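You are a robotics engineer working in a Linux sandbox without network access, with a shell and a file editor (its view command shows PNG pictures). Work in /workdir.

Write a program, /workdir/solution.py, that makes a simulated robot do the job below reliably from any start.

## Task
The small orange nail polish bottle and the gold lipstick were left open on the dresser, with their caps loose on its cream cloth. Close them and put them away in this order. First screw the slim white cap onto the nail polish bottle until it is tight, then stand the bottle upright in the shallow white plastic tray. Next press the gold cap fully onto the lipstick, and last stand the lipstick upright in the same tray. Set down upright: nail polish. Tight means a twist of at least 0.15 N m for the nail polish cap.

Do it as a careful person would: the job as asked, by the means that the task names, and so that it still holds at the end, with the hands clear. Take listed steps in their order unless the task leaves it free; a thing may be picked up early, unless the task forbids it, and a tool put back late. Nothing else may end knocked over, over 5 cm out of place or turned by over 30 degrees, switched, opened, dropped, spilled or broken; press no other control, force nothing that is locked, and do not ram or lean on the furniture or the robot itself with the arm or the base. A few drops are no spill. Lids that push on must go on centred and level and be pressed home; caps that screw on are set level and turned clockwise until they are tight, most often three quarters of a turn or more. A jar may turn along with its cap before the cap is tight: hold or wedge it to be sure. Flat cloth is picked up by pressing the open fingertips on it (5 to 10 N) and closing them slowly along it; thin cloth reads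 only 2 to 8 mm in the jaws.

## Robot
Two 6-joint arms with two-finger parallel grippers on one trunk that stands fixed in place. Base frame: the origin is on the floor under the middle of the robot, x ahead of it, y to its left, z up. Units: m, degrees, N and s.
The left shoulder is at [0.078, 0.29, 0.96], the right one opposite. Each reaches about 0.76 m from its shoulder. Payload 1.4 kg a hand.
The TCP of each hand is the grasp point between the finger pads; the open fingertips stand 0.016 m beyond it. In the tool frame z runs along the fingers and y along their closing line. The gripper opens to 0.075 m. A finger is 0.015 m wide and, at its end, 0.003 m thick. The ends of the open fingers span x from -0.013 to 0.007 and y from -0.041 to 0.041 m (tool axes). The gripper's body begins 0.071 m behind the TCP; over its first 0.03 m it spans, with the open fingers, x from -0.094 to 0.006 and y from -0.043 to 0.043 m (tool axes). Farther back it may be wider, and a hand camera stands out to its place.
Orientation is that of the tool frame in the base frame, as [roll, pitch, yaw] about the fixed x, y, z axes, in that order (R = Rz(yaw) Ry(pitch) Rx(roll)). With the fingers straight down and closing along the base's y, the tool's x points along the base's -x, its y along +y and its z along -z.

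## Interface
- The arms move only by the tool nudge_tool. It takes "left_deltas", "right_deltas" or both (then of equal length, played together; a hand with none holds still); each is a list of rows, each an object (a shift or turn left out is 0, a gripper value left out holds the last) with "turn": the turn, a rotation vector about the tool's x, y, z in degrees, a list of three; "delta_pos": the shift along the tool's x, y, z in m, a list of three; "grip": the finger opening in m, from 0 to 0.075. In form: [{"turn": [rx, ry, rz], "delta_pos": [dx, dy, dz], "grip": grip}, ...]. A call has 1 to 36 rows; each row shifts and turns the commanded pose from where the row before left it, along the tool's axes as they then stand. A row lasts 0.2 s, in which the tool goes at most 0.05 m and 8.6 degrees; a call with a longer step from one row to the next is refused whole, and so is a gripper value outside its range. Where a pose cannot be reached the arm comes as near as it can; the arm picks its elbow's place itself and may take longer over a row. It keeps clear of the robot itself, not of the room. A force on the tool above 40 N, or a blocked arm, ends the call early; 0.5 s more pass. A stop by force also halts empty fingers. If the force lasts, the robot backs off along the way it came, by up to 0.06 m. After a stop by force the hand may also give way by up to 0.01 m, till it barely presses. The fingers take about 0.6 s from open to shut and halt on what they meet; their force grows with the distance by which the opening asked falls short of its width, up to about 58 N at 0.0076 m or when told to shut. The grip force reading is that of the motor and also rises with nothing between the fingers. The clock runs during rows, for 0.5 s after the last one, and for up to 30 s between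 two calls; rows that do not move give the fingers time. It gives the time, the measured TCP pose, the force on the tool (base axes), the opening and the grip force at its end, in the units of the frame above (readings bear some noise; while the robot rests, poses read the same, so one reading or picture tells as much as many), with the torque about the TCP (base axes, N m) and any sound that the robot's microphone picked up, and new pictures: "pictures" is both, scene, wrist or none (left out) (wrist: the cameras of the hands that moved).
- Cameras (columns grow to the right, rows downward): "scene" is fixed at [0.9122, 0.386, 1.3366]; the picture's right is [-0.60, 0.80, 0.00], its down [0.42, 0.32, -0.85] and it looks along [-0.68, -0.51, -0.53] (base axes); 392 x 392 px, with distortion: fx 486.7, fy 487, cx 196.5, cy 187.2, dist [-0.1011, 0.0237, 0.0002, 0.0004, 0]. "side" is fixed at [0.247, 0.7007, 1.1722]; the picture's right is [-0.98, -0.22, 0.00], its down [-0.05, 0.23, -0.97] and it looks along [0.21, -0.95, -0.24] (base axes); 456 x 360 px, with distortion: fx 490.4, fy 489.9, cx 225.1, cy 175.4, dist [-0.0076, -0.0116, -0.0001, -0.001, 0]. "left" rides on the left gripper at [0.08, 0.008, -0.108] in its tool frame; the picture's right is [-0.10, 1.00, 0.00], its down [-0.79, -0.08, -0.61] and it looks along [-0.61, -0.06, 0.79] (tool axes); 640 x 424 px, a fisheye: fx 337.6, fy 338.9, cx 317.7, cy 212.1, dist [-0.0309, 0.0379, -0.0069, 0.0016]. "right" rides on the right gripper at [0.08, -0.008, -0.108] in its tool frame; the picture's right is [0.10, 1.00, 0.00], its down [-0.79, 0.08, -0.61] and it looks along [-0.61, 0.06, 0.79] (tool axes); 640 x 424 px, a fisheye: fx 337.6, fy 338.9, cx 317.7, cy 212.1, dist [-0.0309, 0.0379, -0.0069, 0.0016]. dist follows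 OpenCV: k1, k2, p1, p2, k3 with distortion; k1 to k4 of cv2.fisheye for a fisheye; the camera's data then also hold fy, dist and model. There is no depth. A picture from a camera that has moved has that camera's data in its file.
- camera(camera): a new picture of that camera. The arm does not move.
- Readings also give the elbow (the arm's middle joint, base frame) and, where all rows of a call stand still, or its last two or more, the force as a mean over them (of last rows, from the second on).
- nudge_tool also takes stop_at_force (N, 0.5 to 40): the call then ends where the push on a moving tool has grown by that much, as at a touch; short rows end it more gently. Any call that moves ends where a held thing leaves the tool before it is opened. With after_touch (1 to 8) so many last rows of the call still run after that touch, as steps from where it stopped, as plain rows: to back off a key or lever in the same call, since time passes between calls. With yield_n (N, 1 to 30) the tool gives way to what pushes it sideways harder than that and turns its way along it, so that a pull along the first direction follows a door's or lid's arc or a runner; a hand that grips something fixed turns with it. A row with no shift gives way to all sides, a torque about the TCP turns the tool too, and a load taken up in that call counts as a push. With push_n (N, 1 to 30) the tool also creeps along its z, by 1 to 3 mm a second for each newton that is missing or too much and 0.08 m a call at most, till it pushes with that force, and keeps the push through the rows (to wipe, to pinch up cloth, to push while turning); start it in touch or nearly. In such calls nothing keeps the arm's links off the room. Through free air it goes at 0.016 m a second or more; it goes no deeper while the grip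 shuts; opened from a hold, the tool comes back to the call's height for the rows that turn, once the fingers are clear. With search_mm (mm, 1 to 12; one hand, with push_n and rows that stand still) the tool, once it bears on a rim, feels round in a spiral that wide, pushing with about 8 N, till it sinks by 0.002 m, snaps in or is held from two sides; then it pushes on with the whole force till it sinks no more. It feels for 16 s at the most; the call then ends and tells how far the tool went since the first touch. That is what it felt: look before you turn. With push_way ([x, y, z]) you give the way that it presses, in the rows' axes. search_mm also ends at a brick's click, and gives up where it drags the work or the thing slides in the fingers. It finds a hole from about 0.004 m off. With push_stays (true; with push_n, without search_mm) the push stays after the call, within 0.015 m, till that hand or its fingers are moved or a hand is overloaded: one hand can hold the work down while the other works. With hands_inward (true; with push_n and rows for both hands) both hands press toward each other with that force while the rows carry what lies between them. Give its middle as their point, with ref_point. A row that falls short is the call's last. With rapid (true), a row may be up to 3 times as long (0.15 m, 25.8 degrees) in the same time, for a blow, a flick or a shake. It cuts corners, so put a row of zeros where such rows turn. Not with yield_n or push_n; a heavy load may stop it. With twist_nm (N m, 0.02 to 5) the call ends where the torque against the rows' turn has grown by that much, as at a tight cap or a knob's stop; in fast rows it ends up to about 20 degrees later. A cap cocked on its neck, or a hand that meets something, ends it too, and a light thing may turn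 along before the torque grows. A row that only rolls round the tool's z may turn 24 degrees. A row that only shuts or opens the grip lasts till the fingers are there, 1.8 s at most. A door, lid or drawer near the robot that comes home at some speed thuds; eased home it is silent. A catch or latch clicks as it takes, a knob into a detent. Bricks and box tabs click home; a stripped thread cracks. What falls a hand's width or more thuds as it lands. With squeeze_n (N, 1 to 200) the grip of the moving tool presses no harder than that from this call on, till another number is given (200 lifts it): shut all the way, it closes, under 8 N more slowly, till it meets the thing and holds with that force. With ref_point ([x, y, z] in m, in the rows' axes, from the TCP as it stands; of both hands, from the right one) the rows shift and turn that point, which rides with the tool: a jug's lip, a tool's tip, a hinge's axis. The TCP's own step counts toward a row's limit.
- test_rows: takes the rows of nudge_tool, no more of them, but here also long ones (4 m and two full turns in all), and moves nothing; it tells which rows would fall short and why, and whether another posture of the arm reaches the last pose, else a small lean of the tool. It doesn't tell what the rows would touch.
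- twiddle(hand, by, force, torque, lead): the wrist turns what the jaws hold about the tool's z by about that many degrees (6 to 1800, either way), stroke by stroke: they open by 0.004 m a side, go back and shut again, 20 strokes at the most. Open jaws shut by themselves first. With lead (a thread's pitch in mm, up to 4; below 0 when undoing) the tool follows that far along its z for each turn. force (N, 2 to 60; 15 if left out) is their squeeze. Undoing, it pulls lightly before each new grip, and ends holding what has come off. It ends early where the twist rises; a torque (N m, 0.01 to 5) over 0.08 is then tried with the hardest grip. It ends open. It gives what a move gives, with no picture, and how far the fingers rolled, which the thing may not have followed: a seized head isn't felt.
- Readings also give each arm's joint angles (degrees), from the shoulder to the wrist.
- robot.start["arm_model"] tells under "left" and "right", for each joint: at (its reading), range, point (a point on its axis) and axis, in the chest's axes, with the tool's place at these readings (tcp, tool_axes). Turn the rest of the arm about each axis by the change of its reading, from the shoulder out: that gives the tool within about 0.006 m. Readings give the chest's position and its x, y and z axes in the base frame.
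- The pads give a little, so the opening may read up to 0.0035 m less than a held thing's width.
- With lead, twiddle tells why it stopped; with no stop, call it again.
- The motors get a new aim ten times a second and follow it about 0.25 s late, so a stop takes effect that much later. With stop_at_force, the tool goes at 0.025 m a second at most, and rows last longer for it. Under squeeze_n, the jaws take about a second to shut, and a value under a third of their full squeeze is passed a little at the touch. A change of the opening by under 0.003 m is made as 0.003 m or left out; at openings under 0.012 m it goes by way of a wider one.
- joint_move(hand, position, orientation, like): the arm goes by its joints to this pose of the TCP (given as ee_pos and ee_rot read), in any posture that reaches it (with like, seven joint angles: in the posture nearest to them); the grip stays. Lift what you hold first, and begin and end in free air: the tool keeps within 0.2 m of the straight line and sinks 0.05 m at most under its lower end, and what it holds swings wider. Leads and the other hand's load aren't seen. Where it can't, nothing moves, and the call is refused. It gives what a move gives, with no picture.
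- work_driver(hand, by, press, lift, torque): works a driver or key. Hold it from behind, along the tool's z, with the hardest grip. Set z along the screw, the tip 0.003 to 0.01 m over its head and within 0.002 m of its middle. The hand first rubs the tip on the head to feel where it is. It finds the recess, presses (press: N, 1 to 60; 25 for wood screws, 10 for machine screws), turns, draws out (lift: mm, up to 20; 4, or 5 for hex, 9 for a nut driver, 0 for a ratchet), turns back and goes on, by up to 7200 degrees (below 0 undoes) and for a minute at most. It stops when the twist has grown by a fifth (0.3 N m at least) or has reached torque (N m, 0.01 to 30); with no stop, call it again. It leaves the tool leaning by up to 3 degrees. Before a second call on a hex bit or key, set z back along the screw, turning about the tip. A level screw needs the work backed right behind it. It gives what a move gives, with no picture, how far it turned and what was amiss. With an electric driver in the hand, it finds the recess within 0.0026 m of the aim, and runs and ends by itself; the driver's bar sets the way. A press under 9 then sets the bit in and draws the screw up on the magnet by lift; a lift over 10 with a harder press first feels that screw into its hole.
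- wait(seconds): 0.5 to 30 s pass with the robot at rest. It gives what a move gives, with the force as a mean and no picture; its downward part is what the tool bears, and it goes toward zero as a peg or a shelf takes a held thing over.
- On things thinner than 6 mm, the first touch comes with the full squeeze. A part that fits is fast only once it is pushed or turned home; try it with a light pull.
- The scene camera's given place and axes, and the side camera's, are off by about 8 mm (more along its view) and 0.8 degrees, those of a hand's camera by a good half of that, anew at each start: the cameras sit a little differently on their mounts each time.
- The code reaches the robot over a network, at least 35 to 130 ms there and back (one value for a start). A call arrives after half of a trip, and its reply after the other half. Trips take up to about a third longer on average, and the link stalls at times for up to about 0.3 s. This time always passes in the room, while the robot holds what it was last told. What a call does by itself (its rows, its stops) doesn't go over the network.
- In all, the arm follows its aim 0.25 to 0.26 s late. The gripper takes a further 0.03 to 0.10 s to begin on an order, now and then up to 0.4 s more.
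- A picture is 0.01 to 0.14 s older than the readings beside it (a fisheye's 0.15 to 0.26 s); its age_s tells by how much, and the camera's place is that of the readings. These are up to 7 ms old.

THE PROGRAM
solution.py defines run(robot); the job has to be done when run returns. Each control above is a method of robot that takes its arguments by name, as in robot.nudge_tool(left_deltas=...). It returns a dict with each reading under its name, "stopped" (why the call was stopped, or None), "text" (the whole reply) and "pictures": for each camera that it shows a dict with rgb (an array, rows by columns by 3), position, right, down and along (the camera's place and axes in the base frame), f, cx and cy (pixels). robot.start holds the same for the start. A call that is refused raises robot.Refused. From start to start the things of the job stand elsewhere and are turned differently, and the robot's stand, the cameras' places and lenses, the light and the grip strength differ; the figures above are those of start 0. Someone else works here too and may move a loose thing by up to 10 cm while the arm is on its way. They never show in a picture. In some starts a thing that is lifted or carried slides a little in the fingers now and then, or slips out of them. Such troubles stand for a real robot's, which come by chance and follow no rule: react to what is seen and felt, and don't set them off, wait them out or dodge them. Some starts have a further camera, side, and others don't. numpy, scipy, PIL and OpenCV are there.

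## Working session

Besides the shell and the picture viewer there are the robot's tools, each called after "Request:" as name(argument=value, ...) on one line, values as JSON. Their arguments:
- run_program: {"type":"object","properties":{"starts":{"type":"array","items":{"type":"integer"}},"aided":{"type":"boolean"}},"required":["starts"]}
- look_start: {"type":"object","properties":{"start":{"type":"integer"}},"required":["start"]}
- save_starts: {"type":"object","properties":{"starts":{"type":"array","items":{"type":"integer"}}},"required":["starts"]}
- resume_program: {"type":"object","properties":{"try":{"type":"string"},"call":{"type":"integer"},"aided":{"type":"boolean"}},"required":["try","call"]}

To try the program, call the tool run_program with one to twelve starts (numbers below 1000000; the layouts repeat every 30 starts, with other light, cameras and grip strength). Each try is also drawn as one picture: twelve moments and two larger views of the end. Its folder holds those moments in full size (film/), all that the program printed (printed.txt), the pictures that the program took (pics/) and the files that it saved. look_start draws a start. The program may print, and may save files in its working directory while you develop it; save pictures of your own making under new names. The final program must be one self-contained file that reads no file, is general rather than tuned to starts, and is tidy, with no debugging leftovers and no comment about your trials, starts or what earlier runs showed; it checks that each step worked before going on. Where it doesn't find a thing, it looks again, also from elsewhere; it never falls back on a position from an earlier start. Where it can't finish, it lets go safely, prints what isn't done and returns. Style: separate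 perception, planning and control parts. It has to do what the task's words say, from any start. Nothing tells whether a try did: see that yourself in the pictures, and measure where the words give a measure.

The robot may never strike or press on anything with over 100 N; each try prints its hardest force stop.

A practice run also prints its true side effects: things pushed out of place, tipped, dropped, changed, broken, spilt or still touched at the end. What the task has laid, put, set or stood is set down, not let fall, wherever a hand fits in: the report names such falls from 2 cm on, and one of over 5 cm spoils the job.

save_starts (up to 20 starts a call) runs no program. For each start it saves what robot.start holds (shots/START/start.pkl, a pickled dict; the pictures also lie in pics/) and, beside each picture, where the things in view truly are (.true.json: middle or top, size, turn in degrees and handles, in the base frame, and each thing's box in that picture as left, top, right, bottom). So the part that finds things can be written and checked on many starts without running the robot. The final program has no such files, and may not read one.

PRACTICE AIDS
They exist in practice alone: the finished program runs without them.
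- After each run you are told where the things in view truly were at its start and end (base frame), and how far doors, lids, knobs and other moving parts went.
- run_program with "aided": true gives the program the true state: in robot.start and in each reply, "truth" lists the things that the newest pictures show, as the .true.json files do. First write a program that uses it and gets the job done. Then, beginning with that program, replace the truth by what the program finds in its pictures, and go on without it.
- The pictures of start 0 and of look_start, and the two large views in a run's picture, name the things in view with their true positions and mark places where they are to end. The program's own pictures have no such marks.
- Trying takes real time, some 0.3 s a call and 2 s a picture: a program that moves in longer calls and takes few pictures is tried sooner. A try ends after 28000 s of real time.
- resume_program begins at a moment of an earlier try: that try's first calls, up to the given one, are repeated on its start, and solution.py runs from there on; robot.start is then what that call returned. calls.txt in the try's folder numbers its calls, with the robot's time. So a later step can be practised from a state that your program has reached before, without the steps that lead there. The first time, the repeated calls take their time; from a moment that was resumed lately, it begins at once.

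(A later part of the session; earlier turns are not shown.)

View /workdir/pics/a.png

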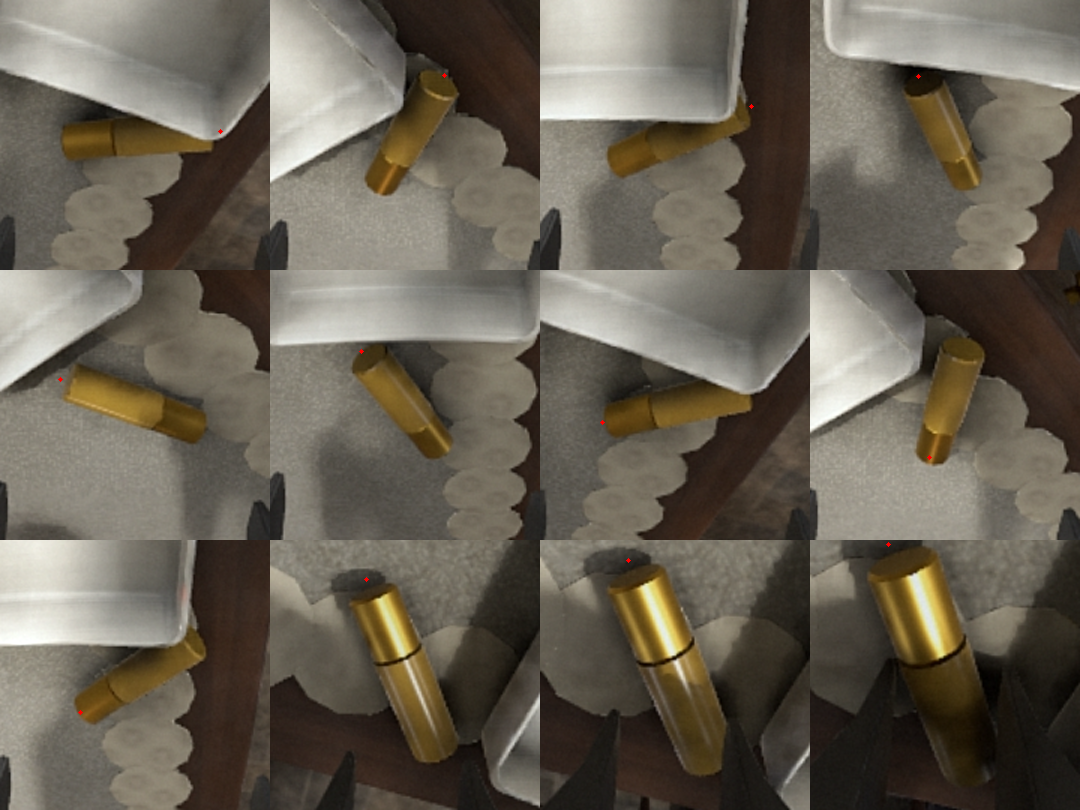

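```bash
cd /workdir && wc -l src/*.py && cat src/6_job.py
```

```text
   186 src/0_geometry.py
   314 src/1_images.py
   296 src/2_tracker.py
   250 src/3_finding.py
   367 src/4_planning.py
   196 src/5_control.py
   606 src/6_job.py
  2215 total
# =============================================================================
# The job
# =============================================================================

class Skills:
    """Looking for things, taking them and setting them down, each checked by eye."""

    def __init__(self, robot):
        self.tracker = Tracker(robot.start)
        self.eyes = Eyes(robot, self.tracker)
        self.right, self.left = self.hands = [Hand(robot, self.tracker, side) for side in (RIGHT, LEFT)]
        self.troubles, self.dropped = 0, set()

    def plan(self, hand, **options):
        return Planner(self.tracker, hand.side, **options)

    def with_cap(self, name):
        return [name] + self.tracker.load(name)

    def other(self, hand):
        return self.left if hand is self.right else self.right

    def nearer(self, point):
        return min(self.hands, key=lambda hand: np.linalg.norm(hand.arm.base - point))

    def holder(self, name):
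        return next((hand for hand in self.hands if name in self.tracker.load(hand.side)), None)

    def go(self, hand, goal):
        hand.travel(self.plan(hand).route(goal))

    def rest(self, hand):
        self.go(hand, self.plan(hand).resting())
        hand.open_wide()

    def look_on(self, watcher, point, tool):
        """Let one hand's camera watch a point from the side, where the other hand works at the pose tool."""
        azimuth = hand_azimuth(tool) - np.sign(watcher.arm.base[1]) * 100 * DEG
        watcher.open_wide()
        planner = self.plan(watcher, other_goal=shifted(tool, UP * 0.05))
        self.go(watcher, planner.watch(point, azimuth, 0.12, 0.07, 45 * DEG))

    def unknown(self):
        return [name for name in (*SOLIDS, TRAY, FRONT) if name not in self.tracker.things]

    def lose(self, name):
        """Note that a thing has to be looked for anew."""
        if self.holder(name):
            self.dropped.add(name)
        self.tracker.seat(name, TABLE, 0, spread(2, 2, 0, 0, 0, 0))
        self.eyes.lost.add(name)

    def whole(self, name):
        """The thing itself, or the base that it sits on."""
        return BASES[name] if self.tracker.carrier(name) in SOLIDS else name

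    def survey(self):
        """Find all things, the tray and the dresser's front edge, and learn the errors of both arms."""
        eyes, tracker = self.eyes, self.tracker
        self.rest(self.right)
        for count, goal in enumerate(self.plan(self.left).overlooks() * 2, 1):
            self.go(self.left, goal)
            eyes.look(LEFT)
            eyes.find_missed()
            if count >= 4 and tracker.solids:
                if TRAY not in tracker.things:
                    eyes.find_tray()
                if FRONT not in tracker.things:
                    eyes.find_front()
            if not self.unknown():
                planner, point = self.plan(self.right), tracker[BOTTLE][:3, 3]
                self.go(self.right, planner.watch(point, planner.outward(point), 0.19, 0.17, 20 * DEG))
                eyes.look(RIGHT)
                return
        raise Trouble("cannot find the " + " and the ".join(self.unknown()))

    def look_round(self, hand, point):
        """Look down on a point from several sides, and make sure of the tray if that is near."""
        for goal in self.plan(hand).views_down(point):
            self.go(hand, goal)
            self.eyes.look(hand.side)
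        if Tray.beyond_wall(place(inverse(self.tracker[TRAY]), point)) < 0.04 and not self.eyes.sees_tray():
            self.eyes.find_tray()

    def inspect(self, name, point):
        """Tell whether a lost thing is near a point, and see how it stands or lies there."""
        eyes, tracker, hand = self.eyes, self.tracker, self.nearer(point)
        self.rest(self.other(hand))
        hand.open_wide()
        eyes.views = []
        self.look_round(hand, np.r_[point[:2], tracker.table_height + 0.015])
        found = eyes.find(name, fallen=True)
        if found and not is_upright(tracker[name]):
            self.look_round(hand, tracker.middle(name))
        return found

    def look_for(self, name):
        """Search for a lost thing where it was, then from afar, and last in the tray, whose walls may hide it."""
        def likely_places():
            yield self.tracker.middle(name)
            for goal in self.plan(self.left).overlooks():
                self.rest(self.right)
                self.go(self.left, goal)
                self.eyes.look(LEFT)
                if (where := self.eyes.seek(name, fallen=True)) is not None:
                    yield where[:3, 3]
            yield self.tracker[TRAY][:3, 3]

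        if not any(self.inspect(name, point) for point in likely_places()):
            raise Trouble(f"cannot find the {name}")

    def handle(self, name):
        """The part by which a fallen thing is stood up; a closed lipstick can only be gripped by its cap."""
        return name if name == BOTTLE else self.with_cap(name)[-1]

    def choose_grasp(self, name, part):
        """The hand, its pose and its crowding for taking a fallen thing by one of its parts."""
        choices = []
        for hand in self.hands:
            planner = self.plan(hand, opening=Planner.fallen_opening(part), work=self.with_cap(name))
            cost, *grasp = planner.fallen_grasp(part, to_stand=part == self.handle(name))
            choices.append((cost - 0.2 * (hand is self.hands[self.troubles % 2]), hand, *grasp))
        return min(choices, key=itemgetter(0))[1:]

    def stand_up(self, name):
        """Stand a fallen thing on the cloth; if it lies the wrong way for that, lay it down better.

        A bottle whose body leaves no room for the fingers is first lifted out by its cap.
        """
        for hand in self.hands:
            self.put_aside(hand)
            self.rest(hand)
        part, top = self.handle(name), self.with_cap(name)[-1]
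        hand, tool, crowding = self.choose_grasp(name, part)
        if part != top and crowding > 0.65 and (by_top := self.choose_grasp(name, top))[2] < crowding - 0.15:
            part, (hand, tool, _) = top, by_top
        if tool is None:
            raise NoWay(f"the fallen {name} is out of reach")
        self.take(hand, name, tool, Planner.fallen_opening(part), 45)
        hand.lift(0.045)
        if part != self.handle(name):
            self.lay_down(hand, name)
        self.put_aside(hand)

    def locate(self, name):
        """Have a thing stand free: set it down, look for it if it is lost, and stand it up if it has fallen over."""
        if self.holder(name):
            self.put_aside(self.holder(name))
        for _ in range(5):
            if not is_upright(self.tracker[name]):
                self.lose(name)
            if name in self.eyes.lost:
                self.look_for(name)
            if is_upright(self.tracker[name]):
                return
            self.stand_up(name)
        raise Trouble(f"the {name} does not stand")

    def sees(self, name, *hands):
        """Whether these hands' cameras show a thing, or the cap on it, where it is expected."""
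        return bool({seen for hand in hands for seen in self.eyes.look(hand.side)} & set(self.with_cap(name)))

    def confirm(self, name, *hands):
        """Look at a thing; it has to be where it is expected, or still to be felt between the fingers."""
        if not self.sees(name, *hands):
            self.tracker.loosen(name, spread(4, 4, 1, 1, 1, 0) * (self.tracker.carrier(name) not in SOLIDS))
            if not self.sees(name, *hands) and not (self.holder(name) and self.holder(name).is_holding):
                self.lose(self.whole(name))
                raise Trouble(f"the {name} is not where it was")

    def take(self, hand, name, tool, opening, squeeze, watcher=None):
        """Close in on a standing thing by eye and grip it; tool is the planned pose."""
        tracker, watcher = self.tracker, watcher or hand
        grasp = inverse(tracker[name]) @ tool
        hand.grip(opening)
        self.go(hand, shifted(backed(tool, Planner.STAND_OFF), UP * 0.015))
        for distance, step in ((0.03, 10 * MM), (0, 5 * MM)):
            self.confirm(name, watcher)
            hand.settle(backed(tracker[name] @ grasp, distance), step, 1 * MM, 2)
        self.eyes.look(watcher.side)
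        if np.linalg.norm(difference(hand.pose, tracker[name] @ grasp)[:3]) > 1.2 * MM:
            hand.settle(tracker[name] @ grasp, 5 * MM, 1 * MM)
        self.shut(hand, [part for part in self.with_cap(name) if (inverse(tracker[part]) @ tool)[2, 3] > 0][-1], squeeze)
        tracker.pinch(name, hand.side)
        self.eyes.look(watcher.side)

    def shut(self, hand, name, squeeze):
        if not -7 * MM < hand.grip(0, squeeze) - 2 * SOLIDS[name].radius < 1.2 * MM:
            if not self.holder(name):
                self.lose(self.whole(name))
            raise Trouble(f"the fingers missed the {name}")

    def pick(self, hand, name, height, pitch, squeeze, then_to=None):
        self.put_aside(hand)
        self.locate(name)
        opening = 2 * SOLIDS[name].radius + 0.022
        tool = self.plan(hand, opening=opening, work=self.with_cap(name)).grasp(
            name, height, pitch, then_to, swerve=[0, 15 * DEG, -15 * DEG][self.troubles % 3])
        self.take(hand, name, tool, opening, squeeze)
        hand.hop(shifted(backed(hand.pose, 0.012), UP * 0.012))

    def release(self, hand):
        """Open the fingers and draw them back."""
        hand.grip(min(hand.opening + 0.022, Hand.OPEN))
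        hand.draw_back()

    def hover(self, hand, name, feet, height):
        """Bring the held thing over the best of the (cost, point) feet; return that point."""
        tool = self.plan(hand).bring(name, feet, height)
        foot = (tool @ inverse(hand.pose) @ self.tracker[name])[:3, 3]
        self.go(hand, shifted(tool, UP * height))
        self.confirm(name, hand, self.other(hand))
        return foot

    def touch_down(self, hand, tool):
        """Lower the hand to a pose, and on until its load is felt to rest."""
        hand.settle(shifted(tool, UP * 0.012), 5 * MM, 1.5 * MM, 2)
        goal = hand.pose
        for fall in (0.015, 0.004, 0.004, 0.004):
            goal = shifted(goal, -UP * fall)
            hand.sink(goal, fall, lift_first=False)
            if hand.pose[2, 3] - goal[2, 3] > 3 * MM:
                return
        raise Trouble(f"the {hand.side} hand's load finds nothing to rest on")

    def set_down(self, hand, name, foot):
        """Stand the held thing on a point below it, and let go."""
        tracker = self.tracker
        self.touch_down(hand, held_upright(hand.pose, tracker[name], foot, hand_azimuth(hand.pose)))
        tracker.seat(name, TABLE, foot[2] - tracker.table_height, spread(2, 2, 0, 0, 0, 0))
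        tracker.loosen(name, spread(0, 0, 1.5, 0, 0, 0))
        self.dropped.discard(name)
        self.release(hand)
        self.confirm(name, hand, self.other(hand))

    def lay_down(self, hand, name):
        tool = self.plan(hand).lay(name, self.handle(name))
        self.go(hand, shifted(tool, UP * 0.03))
        self.touch_down(hand, tool)
        self.tracker.hand_over(name, TABLE, spread(3, 3, 1, 3, 3, 0))
        self.release(hand)

    def stand_aside(self, hand, name):
        """Stand the held thing on the cloth; a level hand's camera hangs too low to see that, so the other looks on."""
        foot, watcher = self.hover(hand, name, self.plan(hand).cloth_feet(0.06), 0.025), self.other(hand)
        if self.tracker[hand.side, "camera"][2, 3] < foot[2] + 0.03 and not watcher.is_holding:
            self.look_on(watcher, foot + UP * 0.035, hand.pose)
            self.confirm(name, watcher)
        self.set_down(hand, name, foot)

    def put_aside(self, hand):
        """Put what a hand holds on the cloth, upright if its grip and its reach allow that."""
        for name in self.tracker.load(hand.side)[:1]:
            if can_stand_up(hand.pose, self.tracker[name]):
                with suppress(NoWay):
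                    self.stand_aside(hand, name)
            if self.holder(name):
                self.lay_down(hand, name)

    def get_clear(self, hand):
        """After a mishap: see what a hand still holds, and take it away from the work."""
        tracker, load = self.tracker, self.tracker.load(hand.side)
        hand.anchor()
        if load:
            hand.grip(0, 45)
            if hand.is_holding:
                return hand.lift(max(0, tracker.table_height + 0.07 - tracker[load[0]][2, 3]))
            self.lose(load[0])
        if hand.squeezing:
            hand.grip(min(hand.opening + 0.012, Hand.OPEN))
        if any(np.linalg.norm(hand.pose[:3, 3] - tracker.middle(name)) < 0.08 for name in tracker.solids):
            hand.draw_back()
        self.rest(hand)


class Fitting:
    """Lowers the cap in the left hand onto a narrow neck while both cameras watch.

    The arm is coarser than the fit, but a stroke repeats well. So each stroke is
    rehearsed just above the neck and trimmed, and only then carried through.
    """

    # Aims (forward, left) round the neck's middle in mm, against the cameras' own errors.
    AIMS = [(-0.2, 0), (-0.6, 0), (-1, 0), (0.4, 0), (-0.3, 0.5), (-0.3, -0.5), (-1.4, 0), (0.9, 0),
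            (-0.9, 0.5), (-0.9, -0.5), (0.3, 0.5), (0.3, -0.5), (-1.9, 0), (1.4, 0)]

    def __init__(self, skills, cap, base, rim):
        """Bring the cap over its base, whose rim is at this height, with the right camera looking on."""
        self.skills, self.eyes, self.tracker, self.hand = skills, skills.eyes, skills.tracker, skills.left
        self.cap, self.base, self.rim, self.trim, self.goal = cap, base, rim, np.zeros(3), None
        foot = self.tracker[base][:3, 3]
        above = foot + UP * (SOLIDS[base].height + 0.025)
        tool = skills.plan(self.hand, work=[base], alone=True).bring(cap, [(0, above)], -0.025)
        self.azimuth = hand_azimuth(tool)
        skills.go(skills.right, skills.plan(skills.right, other_goal=shifted(tool, -UP * 0.03)).watch(
            foot + UP * rim, self.azimuth + 75 * DEG, 0.1, 0.04, 48 * DEG))
        skills.confirm(base, skills.right)
        self.backdrops = {LEFT: None, RIGHT: self.eyes.views[-1]}
        skills.go(self.hand, tool)
        self.look()

    @property
    def gap(self):
        """From the base's foot to the cap's mouth."""
        poses = self.tracker.poses()
        return poses[self.cap][:3, 3] - poses[self.base][:3, 3]

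    def look(self):
        """Follow the cap and its base with both cameras; tell whether the bottle's neck is bare."""
        unseen, bare = {self.base, self.cap}, False
        for side, backdrop in self.backdrops.items():
            unseen -= set(self.eyes.look(side, (self.base, self.cap), backdrop))
            bare |= self.base == BOTTLE and self.eyes.shows_neck()
        if unseen:
            self.eyes.lost |= unseen - {self.cap}
            raise Trouble(f"the {unseen.pop()} is not where it was")
        return bare

    def rehearse(self, gap, stroke, within):
        for count in range(7):
            foot = self.tracker[self.base][:3, 3] + gap + self.trim
            self.goal = held_upright(self.hand.pose, self.tracker[self.cap], foot, self.azimuth)
            self.hand.sink(self.goal, stroke)
            if not count:
                self.look()
            miss = self.gap - gap
            self.trim -= max(0.9 / (count + 1), 0.35) * np.clip(miss, -3 * MM, 3 * MM)
            if np.linalg.norm(miss[:2]) < within and abs(miss[2]) < 1.5 * MM:
                break

    def lower(self, height):
        """Carry the last stroke on until the cap's mouth would be at this height."""
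        fall = self.gap[2] - height
        self.goal = shifted(self.goal, -UP * fall)
        self.hand.sink(self.goal, fall, lift_first=False)

    def enter(self, stroke):
        """Get the cap's mouth past the rim."""
        for aim in self.AIMS:
            self.rehearse(rotation(UP * self.azimuth) @ [*aim, 2.5] * MM + UP * self.rim, stroke, 0.55 * MM)
            self.lower(self.rim - 4.5 * MM)
            self.tracker.loosen(self.base, spread(1, 1, 0.1, 1, 1, 0))
            if not self.look() and self.gap[2] < self.rim - 2 * MM:
                return
            self.tracker.seat(self.base, TABLE, 0, spread(0.5, 0.5, 0, 0, 0, 0))
            self.tracker.loosen(self.cap, spread(1, 1, 1.5, 0, 0, 0))
        raise Trouble(f"the {self.cap} does not go onto the {self.base}")


class Job(Skills):
    """The steps of the job, in their order."""

    CAP_SET_ON = 0.0394
    SLEEVE_RIM, CAP_RESTING, CAP_SNAPPED = 0.0495, 0.0275, 0.0263
    # The task's 0.15 N m, plus the wrist's own friction and a margin for the readings' errors.
    TIGHT = 0.15 + 0.06 + 0.07

    PATIENCE = 8

    def __init__(self, robot):
        super().__init__(robot)
        self.closed = set()

    def is_gold_cap_on(self):
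        mouth = place(inverse(self.tracker[LIPSTICK]), self.tracker[GOLD_CAP][:3, 3])
        return np.linalg.norm(mouth[:2]) < 8 * MM and mouth[2] < self.SLEEVE_RIM - 5 * MM

    def is_stowed(self, name):
        tracker = self.tracker
        stands = tracker.carrier(name) == TABLE and name not in self.eyes.lost | self.dropped
        return stands and is_upright(tracker[name]) and tracker.floor_at(tracker.middle(name)) > tracker.table_height

    def open_steps(self):
        """The steps that are still to do, in their order, as (words, method)."""
        steps = [("find the things", self.survey, lambda: True),
                 ("set the white cap on the nail polish", self.cap_bottle, lambda: self.tracker.carrier(WHITE_CAP) == BOTTLE),
                 ("screw the white cap tight", self.screw, lambda: BOTTLE in self.closed),
                 ("stand the nail polish in the tray", self.stow_bottle, lambda: self.is_stowed(BOTTLE)),
                 ("set the gold cap on the lipstick", self.cap_lipstick, self.is_gold_cap_on),
                 ("press the gold cap home", self.press, lambda: LIPSTICK in self.closed),
                 ("stand the lipstick in the tray", self.stow_lipstick, lambda: self.is_stowed(LIPSTICK))]
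        return [(words, step) for words, step, is_done in steps if self.unknown() or not is_done()]

    def check_white_cap(self, *hands):
        """Make sure that the white cap is still on the bottle."""
        self.confirm(BOTTLE, *hands)
        if self.eyes.shows_neck():
            self.lose(WHITE_CAP)
            raise Trouble("the white cap has come off")

    def fetch_cap(self, cap, height, squeeze, rise):
        """Have a cap's base standing free and the cap in the left hand, which is to go this high over the base."""
        base = BASES[cap]
        if self.eyes.missed[cap] and not self.eyes.lost:
            self.put_aside(self.left)
        self.locate(base)
        if self.holder(cap) is not self.left:
            self.pick(self.left, cap, height, 41 * DEG, squeeze, place(self.tracker[base], UP * rise))

    def cap_bottle(self):
        tracker = self.tracker
        self.fetch_cap(WHITE_CAP, 0.026, 30, 0.1)
        Fitting(self, WHITE_CAP, BOTTLE, SOLIDS[BOTTLE].height).enter(12 * MM)
        tracker.seat(BOTTLE, TABLE, 0, spread(1, 1, 0, 0, 0, 0))
        tracker.put(WHITE_CAP, BOTTLE, shifted(tracker[BOTTLE], UP * self.CAP_SET_ON), spread(0.1, 0.1, 1, 0.3, 0.3, 0.1))
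        self.release(self.left)
        self.check_white_cap(*self.hands)

    def twist(self, readings):
        """The twist (N m) that the right hand puts on the cap, as a mean of so many readings."""
        replies = [self.right.reply] + [self.right.call("wait", seconds=0.5) for _ in range(readings - 1)]
        return np.mean([reply["right_torque"] for reply in replies], axis=0) @ self.tracker[BOTTLE][:3, 2]

    def quarter_turn(self, stiffness):
        """Turn the gripped cap clockwise, in shorter steps as it gets stiff; return the twist that it took lately."""
        right, start, angle = self.right, self.right.pose, 0
        while angle < 80 * DEG:
            step = min(np.interp(stiffness, [0.09, 0.15, 0.22], [15, 5, 2]) * DEG, 90 * DEG - angle)
            right.roll(start, angle, angle + step)
            angle, stiffness = angle + step, max(self.twist(1), 0.9 * stiffness)
            if self.twist(1) > 0.85 * self.TIGHT and self.twist(5) > self.TIGHT:
                self.closed.add(BOTTLE)
                break
        right.ease()
        right.grip(0.03)
        right.roll(start, angle, 0)
        return stiffness

    def hold_bottle(self):
        """Take the bottle from the side; if there is no room for that, move it to the front first."""
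        left, right = self.left, self.right
        self.locate(BOTTLE)
        planner = self.plan(left, opening=0.047, work=(BOTTLE, WHITE_CAP), alone=True)
        tool = planner.level_grasp()
        if min(planner.gaps(tool)) < 0.25:
            self.rest(right)
            self.pick(left, BOTTLE, 0.02, 55 * DEG, 45)
            self.put_aside(left)
            tool = self.plan(left, opening=0.047, work=(BOTTLE, WHITE_CAP), alone=True).level_grasp()
        self.look_on(right, place(self.tracker[BOTTLE], UP * 0.035), tool)
        self.take(left, BOTTLE, tool, 0.047, 55, watcher=right)
        left.lift(0.02)

    def screw(self):
        """Hold the bottle in the left hand and turn the cap with the right."""
        tracker, left, right = self.tracker, self.left, self.right
        if self.holder(BOTTLE) is not left:
            self.hold_bottle()
        tool = self.plan(left, alone=True).screwing_pose()
        right.grip(0.03)
        cap = tool @ inverse(left.pose) @ tracker[WHITE_CAP]
        azimuth = self.plan(right, alone=True).turning(cap, hand_azimuth(tool))[1]
        self.go(right, self.plan(right, other_goal=tool).watch(tool[:3, 3], azimuth, 0.06, 0.12, 20 * DEG))
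        self.go(left, tool)
        self.check_white_cap(left, right)
        height = np.clip(0.007 + place(inverse(tracker[BOTTLE]), left.pose[:3, 3])[2], 0.025, 0.038)
        right.settle(down_the_axis(tracker[WHITE_CAP], 0.057, azimuth), within=1.5 * MM, tries=2)
        stiffness = 0.2
        for _ in range(10):
            self.confirm(BOTTLE, left, right)
            right.settle(down_the_axis(tracker[WHITE_CAP], height, azimuth), 5 * MM, 1 * MM)
            self.shut(right, WHITE_CAP, 45)
            tracker.loosen(WHITE_CAP, spread(0, 0, 1, 0, 0, 0))
            tracker.loosen(BOTTLE, spread(1, 1, 1, 2, 2, 0))
            stiffness = self.quarter_turn(stiffness)
            if BOTTLE in self.closed:
                return right.hop(backed(right.pose, 0.035))
        raise Trouble("the white cap does not get tight")

    def view_tray(self, watcher, name, turn):
        """Look at the tray from where the other hand will not need room to bring a thing."""
        planner, middle = self.plan(self.other(watcher), alone=True), place(self.tracker[TRAY], UP * Tray.HEIGHT)
        planner = self.plan(watcher, other_goal=shifted(planner.bring(name, planner.tray_feet(name)), UP * 0.05))
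        self.go(watcher, planner.watch(middle, planner.outward(middle) + turn, 0.13, 0.12, 30 * DEG))
        self.eyes.look(watcher.side)

    def stow(self, name):
        """Stand a closed thing in the tray, which the other hand's camera watches."""
        if not self.holder(name):
            self.locate(name)
            if self.is_stowed(name):
                return
            hand = self.nearer(self.tracker.middle(name))
            self.rest(self.other(hand))
            self.pick(hand, name, 0.058, 25 * DEG, 45, place(self.tracker[TRAY], UP * 0.1))
        hand = self.holder(name)
        watcher = self.other(hand)
        watcher.open_wide()
        self.eyes.views = []
        self.view_tray(watcher, name, 0)
        if not self.eyes.sees_tray():
            for turn in (25 * DEG, -25 * DEG):
                self.view_tray(watcher, name, turn)
            if not self.eyes.find_tray():
                raise Trouble("cannot find the tray")
            self.view_tray(watcher, name, 0)
        foot = self.hover(hand, name, self.plan(hand).tray_feet(name), 0.055)
        if not self.eyes.sees_tray():
            raise Trouble("the tray is not where it was")
        self.set_down(hand, name, foot)

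    def pass_bottle(self):
        """The right hand takes the bottle by its tight cap, since the level left hand does not fit into the tray."""
        left, right, bottle = self.left, self.right, self.tracker[BOTTLE]
        left.hop(held_upright(left.pose, bottle, bottle[:3, 3], hand_azimuth(left.pose)))
        self.take(right, BOTTLE, self.plan(right, opening=0.034, alone=True).takeover(), 0.034, 45)
        self.release(left)
        self.confirm(BOTTLE, right, left)

    def stow_bottle(self):
        if self.holder(BOTTLE) is self.left and self.left.opening > 0.02:
            self.pass_bottle()
        self.stow(BOTTLE)

    def cap_lipstick(self):
        self.right.open_wide()
        self.fetch_cap(GOLD_CAP, 0.034, 50, 0.135)
        fitting = Fitting(self, GOLD_CAP, LIPSTICK, self.SLEEVE_RIM)
        fitting.rehearse(UP * (SOLIDS[LIPSTICK].height + 3 * MM), 8 * MM, 0.8 * MM)
        fitting.lower(self.SLEEVE_RIM + 7 * MM)
        fitting.enter(6 * MM)
        fitting.lower(self.CAP_RESTING - 2 * MM)
        fitting.look()
        if fitting.gap[2] > self.CAP_RESTING + 4 * MM:
            raise Trouble("the gold cap sticks on the sleeve")

    def press_cap(self):
        aside = (self.tracker[LIPSTICK] - self.tracker[GOLD_CAP])[:3, 3] * [1, 1, 0]
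        self.left.press(shifted(self.left.pose, aside), 35)

    def draw_near(self):
        """Slide the lipstick by its loose cap toward the arm, and let go."""
        tracker, left = self.tracker, self.left
        planner = self.plan(left, work=[LIPSTICK])
        tool = planner.bring(GOLD_CAP, [(cost, foot + UP * (self.CAP_RESTING + 4 * MM))
                                        for cost, foot in planner.cloth_feet(0.08)])
        left.lift(4 * MM)
        left.slide(tool, 3 * MM)
        tracker.put(LIPSTICK, TABLE, pose([*tracker[GOLD_CAP][:2, 3], tracker.table_height]), spread(2, 2, 0.3, 2, 2, 0.1))
        self.confirm(LIPSTICK, left)
        fall = tracker[GOLD_CAP][2, 3] - tracker.table_height - self.CAP_RESTING + 1 * MM
        left.sink(shifted(left.pose, -UP * fall), fall, lift_first=False)
        left.grip(0.04)
        tracker.seat(LIPSTICK, TABLE, 0, spread(1, 1, 0, 0, 0, 0))
        tracker.put(GOLD_CAP, LIPSTICK, shifted(tracker[LIPSTICK], UP * self.CAP_RESTING), spread(0.3, 0.3, 0.5, 1, 1, 0.1))

    def press(self):
        """Press the cap until it snaps, if need be nearer to the arm and from above, and try it by lifting."""
        tracker, left = self.tracker, self.left
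        self.rest(self.right)
        left.snapped = False
        if self.holder(GOLD_CAP):
            self.press_cap()
            if not left.snapped:
                self.draw_near()
        if not left.snapped:
            self.locate(LIPSTICK)
            planner = self.plan(left, work=[LIPSTICK, GOLD_CAP])
            self.take(left, GOLD_CAP, planner.grasp(GOLD_CAP, 0.032, 28 * DEG, place(tracker[TRAY], UP * 0.1)), 0.04, 55)
            self.press_cap()
        left.lift(0.02)
        self.eyes.look(LEFT, ())
        if self.eyes.shows(LIPSTICK, tracker[LIPSTICK], 5 * MM):
            raise Trouble("the gold cap does not hold on the lipstick")
        cap = tracker[GOLD_CAP]
        tracker.put(LIPSTICK, LEFT, cap @ pose(-UP * self.CAP_SNAPPED), spread(1.5, 1.5, 1.5, 2, 2, 0.1))
        tracker.put(GOLD_CAP, LIPSTICK, cap, spread(0.1, 0.1, 0.5, 0.1, 0.1, 0.1))
        self.closed.add(LIPSTICK)

    def stow_lipstick(self):
        self.stow(LIPSTICK)
        for name in (BOTTLE, LIPSTICK):
            self.confirm(name, *self.hands)

    def run(self):
        in_a_row = 0
        while self.open_steps() and self.troubles < self.PATIENCE:
            in_a_row = 0 if attempt(*self.open_steps()[0]) else in_a_row + 1
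            if in_a_row:
                self.troubles += 1
                for hand in self.hands:
                    attempt("get clear", self.get_clear, hand)
            if in_a_row > 1:
                for hand in self.hands:
                    attempt("let go", self.put_aside, hand)
        undone = [words for words, _ in self.open_steps()]
        for hand in (self.left, self.right):
            attempt("let go", self.put_aside, hand)
            attempt("draw back", self.rest, hand)
        print("Not done: " + "; ".join(undone) + "." if undone else "Done.")


def attempt(words, step, *arguments):
    """Carry out a step; tell whether it went without trouble."""
    try:
        step(*arguments)
    except Trouble as trouble:
        print(f"Trying to {words}: {trouble}")
        return False
    return True


def run(robot):
    Job(robot).run()
```

```bash
cd /workdir && cat src/5_control.py
```

```text
# =============================================================================
# Control: moving soft, sticky joints to true poses
# =============================================================================

class Friction:
    """Learns how far each joint trails its command: a sag, plus a slack against the way it goes."""

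    def __init__(self):
        self.lag = np.c_[np.zeros(6), [0.2, 0.8, 0.5, 0.35, 0.3, 0.2]] * DEG
        self.doubt = np.tile(np.diag([0.2, 0.12]) ** 2, (6, 1, 1)) * DEG ** 2

    def lead(self, way):
        return self.lag[:, 0] + self.lag[:, 1] * way

    def learn(self, way, shortfall, travel):
        self.doubt[:, 0, 0] += (0.04 * DEG) ** 2 + (0.01 * travel) ** 2
        self.doubt[:, 1, 1] += (0.02 * DEG) ** 2
        noise = np.array([0.06, 0.12, 0.2, 0.2, 0.08, 0.06]) * DEG
        for j in np.flatnonzero(way):
            row = np.array([1, way[j]])
            gain = self.doubt[j] @ row / (row @ self.doubt[j] @ row + noise[j] ** 2)
            self.lag[j] += gain * np.clip(shortfall[j], -3 * noise[j], 3 * noise[j])
            self.doubt[j] -= np.outer(gain, row @ self.doubt[j])


class Hand:
    """One arm. Its joints stick, so the command leads each one by what its friction takes."""

    OPEN = 0.075
    STIFFNESS = np.array([80, 73, 73, 10, 10, 10])  # N m per radian
    MOST_LEAD = 18 * DEG

    def __init__(self, robot, tracker, side):
        self.robot, self.tracker, self.side, self.arm = robot, tracker, side, tracker.arms[side]
        self.aim, self.friction = read_pose(robot.start, side), Friction()
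        self.reply, self.snapped, self.adrift, self.squeezing = robot.start, False, False, False

    @property
    def pose(self):
        return self.tracker[self.side]

    @property
    def joints(self):
        return self.tracker.joints[self.side]

    @property
    def opening(self):
        return self.tracker.openings[self.side]

    @property
    def is_holding(self):
        """Whether the shut fingers have something between them."""
        return self.squeezing and self.opening > 6 * MM

    def call(self, control, **arguments):
        try:
            self.reply = getattr(self.robot, control)(**arguments)
        except self.robot.Refused as refusal:
            raise Trouble(f"the robot refuses: {refusal}") from None
        self.tracker.read(self.reply)
        self.snapped |= any(sound in str(self.reply.get("heard")) for sound in ("snap", "click"))
        return self.reply

    def send(self, aims, grip=None, **options):
        """Command the tool along these poses (as the robot reads them), one row each."""
        rows = []
        for aim in aims:
            for step in line(self.aim, aim, 45 * MM, 8 * DEG):
                change = inverse(self.aim) @ step
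                shift, turn = np.round(change[:3, 3], 4), np.round(rotation_vector(change[:3, :3]) / DEG, 1)
                rows.append({"delta_pos": shift.tolist(), "turn": turn.tolist()})
                self.aim = self.aim @ offset(np.r_[shift, turn * DEG])
        if grip is not None:
            rows[0]["grip"] = float(grip)
        for first in range(0, len(rows), 36):
            reply = self.call("nudge_tool", **{self.side + "_deltas": rows[first:first + 36]}, **options)
            if reply["stopped"] or "out of reach" in reply["text"]:
                self.aim, self.adrift = read_pose(reply, self.side), not reply["stopped"]
                raise Trouble(reply["stopped"] or f"the {self.side} arm is held back")

    def drive(self, aims):
        """Command the joints along these angles."""
        self.send([self.arm.forward(self.arm.within_limits(q, 1.5 * DEG)) for q in aims])

    def anchor(self):
        """If the robot has cut a command short, let the command start anew from where the arm is."""
        if self.adrift:
            position, angles, joints = (self.reply[self.side + key] for key in ("_ee_pos", "_ee_rot", "_joint angles"))
            aim = read_pose(self.reply, self.side)
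            with suppress(Trouble):
                self.call("joint_move", hand=self.side, position=position, orientation=angles, like=joints)
                self.aim, self.adrift = aim, False

    def follow(self, path, free=True):
        """Take the joints along a list of readings; a move through free air has to arrive."""
        path, way, aims = np.array([self.joints] + list(path)), np.zeros(6), []
        for k in range(len(path) - 1):
            ahead = path[min(k + 3, len(path) - 1)] - path[k]
            way = np.where(np.abs(ahead) > 0.03 * DEG, np.sign(ahead), way)
            aims += [q + self.friction.lead(way) for q in path[k + (k > 0):k + 2]]
        self.drive(aims + aims[-1:])
        if free and not self.adrift:
            miss = difference(self.arm.forward(self.joints), self.arm.forward(path[-1]))
            self.adrift = np.linalg.norm(miss[:3]) > 15 * MM or np.linalg.norm(miss[3:]) > 4 * DEG
            if self.adrift:
                raise Trouble(f"the {self.side} hand has met something")
            self.friction.learn(way, path[-1] - self.joints, np.abs(path[-1] - path[0]).max())

    def joint_path(self, poses):
        path = [self.joints]
        for goal in poses:
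            q, miss = self.tracker.joints_for(self.side, goal, path[-1])
            if miss > 1 * MM:
                raise NoWay(f"the {self.side} hand cannot reach {np.round(goal[:3, 3], 3)}")
            path.append(q)
        return path[1:]

    def slide(self, goal, step=10 * MM):
        """Move the tool straight to a true pose."""
        self.follow(self.joint_path(line(self.pose, goal, step, step / (4 * MM) * DEG)))

    def settle(self, goal, step=10 * MM, within=0.7 * MM, tries=3):
        """Move straight to a true pose and work off what is left, if need be by a stroke from above."""
        for _ in range(tries):
            self.slide(goal, step)
            left = difference(self.pose, goal)
            if np.linalg.norm(left[:3]) < within and np.linalg.norm(left[3:]) < within / (1 * MM) * DEG:
                break
        if abs(left[2]) > 3.5 * MM:
            self.sink(goal, 10 * MM)

    def sink(self, goal, fall, lift_first=True):
        """Go down evenly by fall, ending at goal. The same stroke repeats within some tenths of a millimetre."""
        heights = np.linspace(fall, 0, int(fall / MM) + 1)
        path = self.joint_path([shifted(goal, UP * h) for h in heights])
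        run = (path[-1] - path[0]) / fall
        way = np.where(np.abs(run) > 0.02 * DEG / MM, np.sign(run), 0)
        aims = [path[0] + self.friction.lead(-way)] * (2 * lift_first)
        aims += [q + self.friction.lead(way) for q in path + path[-1:]]
        self.drive(aims)

    def travel(self, corners):
        """Move briskly from one set of joint readings to the next, starting and ending each leg gently."""
        path = []
        for a, b in zip([self.joints] + corners, corners):
            count = len(line(self.arm.forward(a), self.arm.forward(b), 22 * MM, 4.5 * DEG)) + 1
            path += [a + share * (b - a) for share in 0.5 - 0.5 * np.cos(np.pi * np.arange(1, count + 1) / count)]
        self.follow(path)
        self.anchor()

    def hop(self, goal):
        """Move briskly to a true pose nearby, or as near to it as the arm allows."""
        self.travel([self.tracker.joints_for(self.side, goal)[0]])

    def ease(self):
        """Stop pushing or twisting."""
        self.drive([self.joints] * 2)

    def lift(self, rise):
        self.hop(shifted(self.pose, UP * rise))

    def draw_back(self):
        self.hop(shifted(backed(self.pose, 0.04), UP * 0.005))

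    def grip(self, opening, squeeze=200):
        self.squeezing = not opening
        self.send([self.aim], grip=opening, squeeze_n=squeeze)
        return self.opening

    def open_wide(self):
        """Take empty fingers out of the camera's view."""
        if not self.is_holding and self.opening < self.OPEN - 5 * MM:
            self.grip(self.OPEN)

    def roll(self, start, first, last):
        """Roll about the z axis of the pose start, from one angle to another."""
        angles = np.linspace(first, last, int(abs(last - first) / (6 * DEG)) + 2)[1:]
        self.follow(self.joint_path([start @ pose(axes=rotation(UP * angle)) for angle in angles]), free=False)

    def press(self, goal, most):
        """Press straight down at goal, harder and harder, until something snaps or the force is most (N).

        The joints are springs, so a force comes from leading each by its share of it.
        """
        def bear(forces):
            self.drive([q + give * force for force in [*forces, forces[-1]]])
            return forces[-1]

        q = self.joint_path([goal])[0]
        give = self.arm.jacobian(q)[2] / -self.STIFFNESS
        most, force = min(most, self.MOST_LEAD / np.abs(give).max()), 0
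        while force < most and not self.snapped:
            force = bear(np.minimum(force + np.arange(1, 4), most))
        bear(np.linspace(force, 0, int(force / 1.5) + 1))
```

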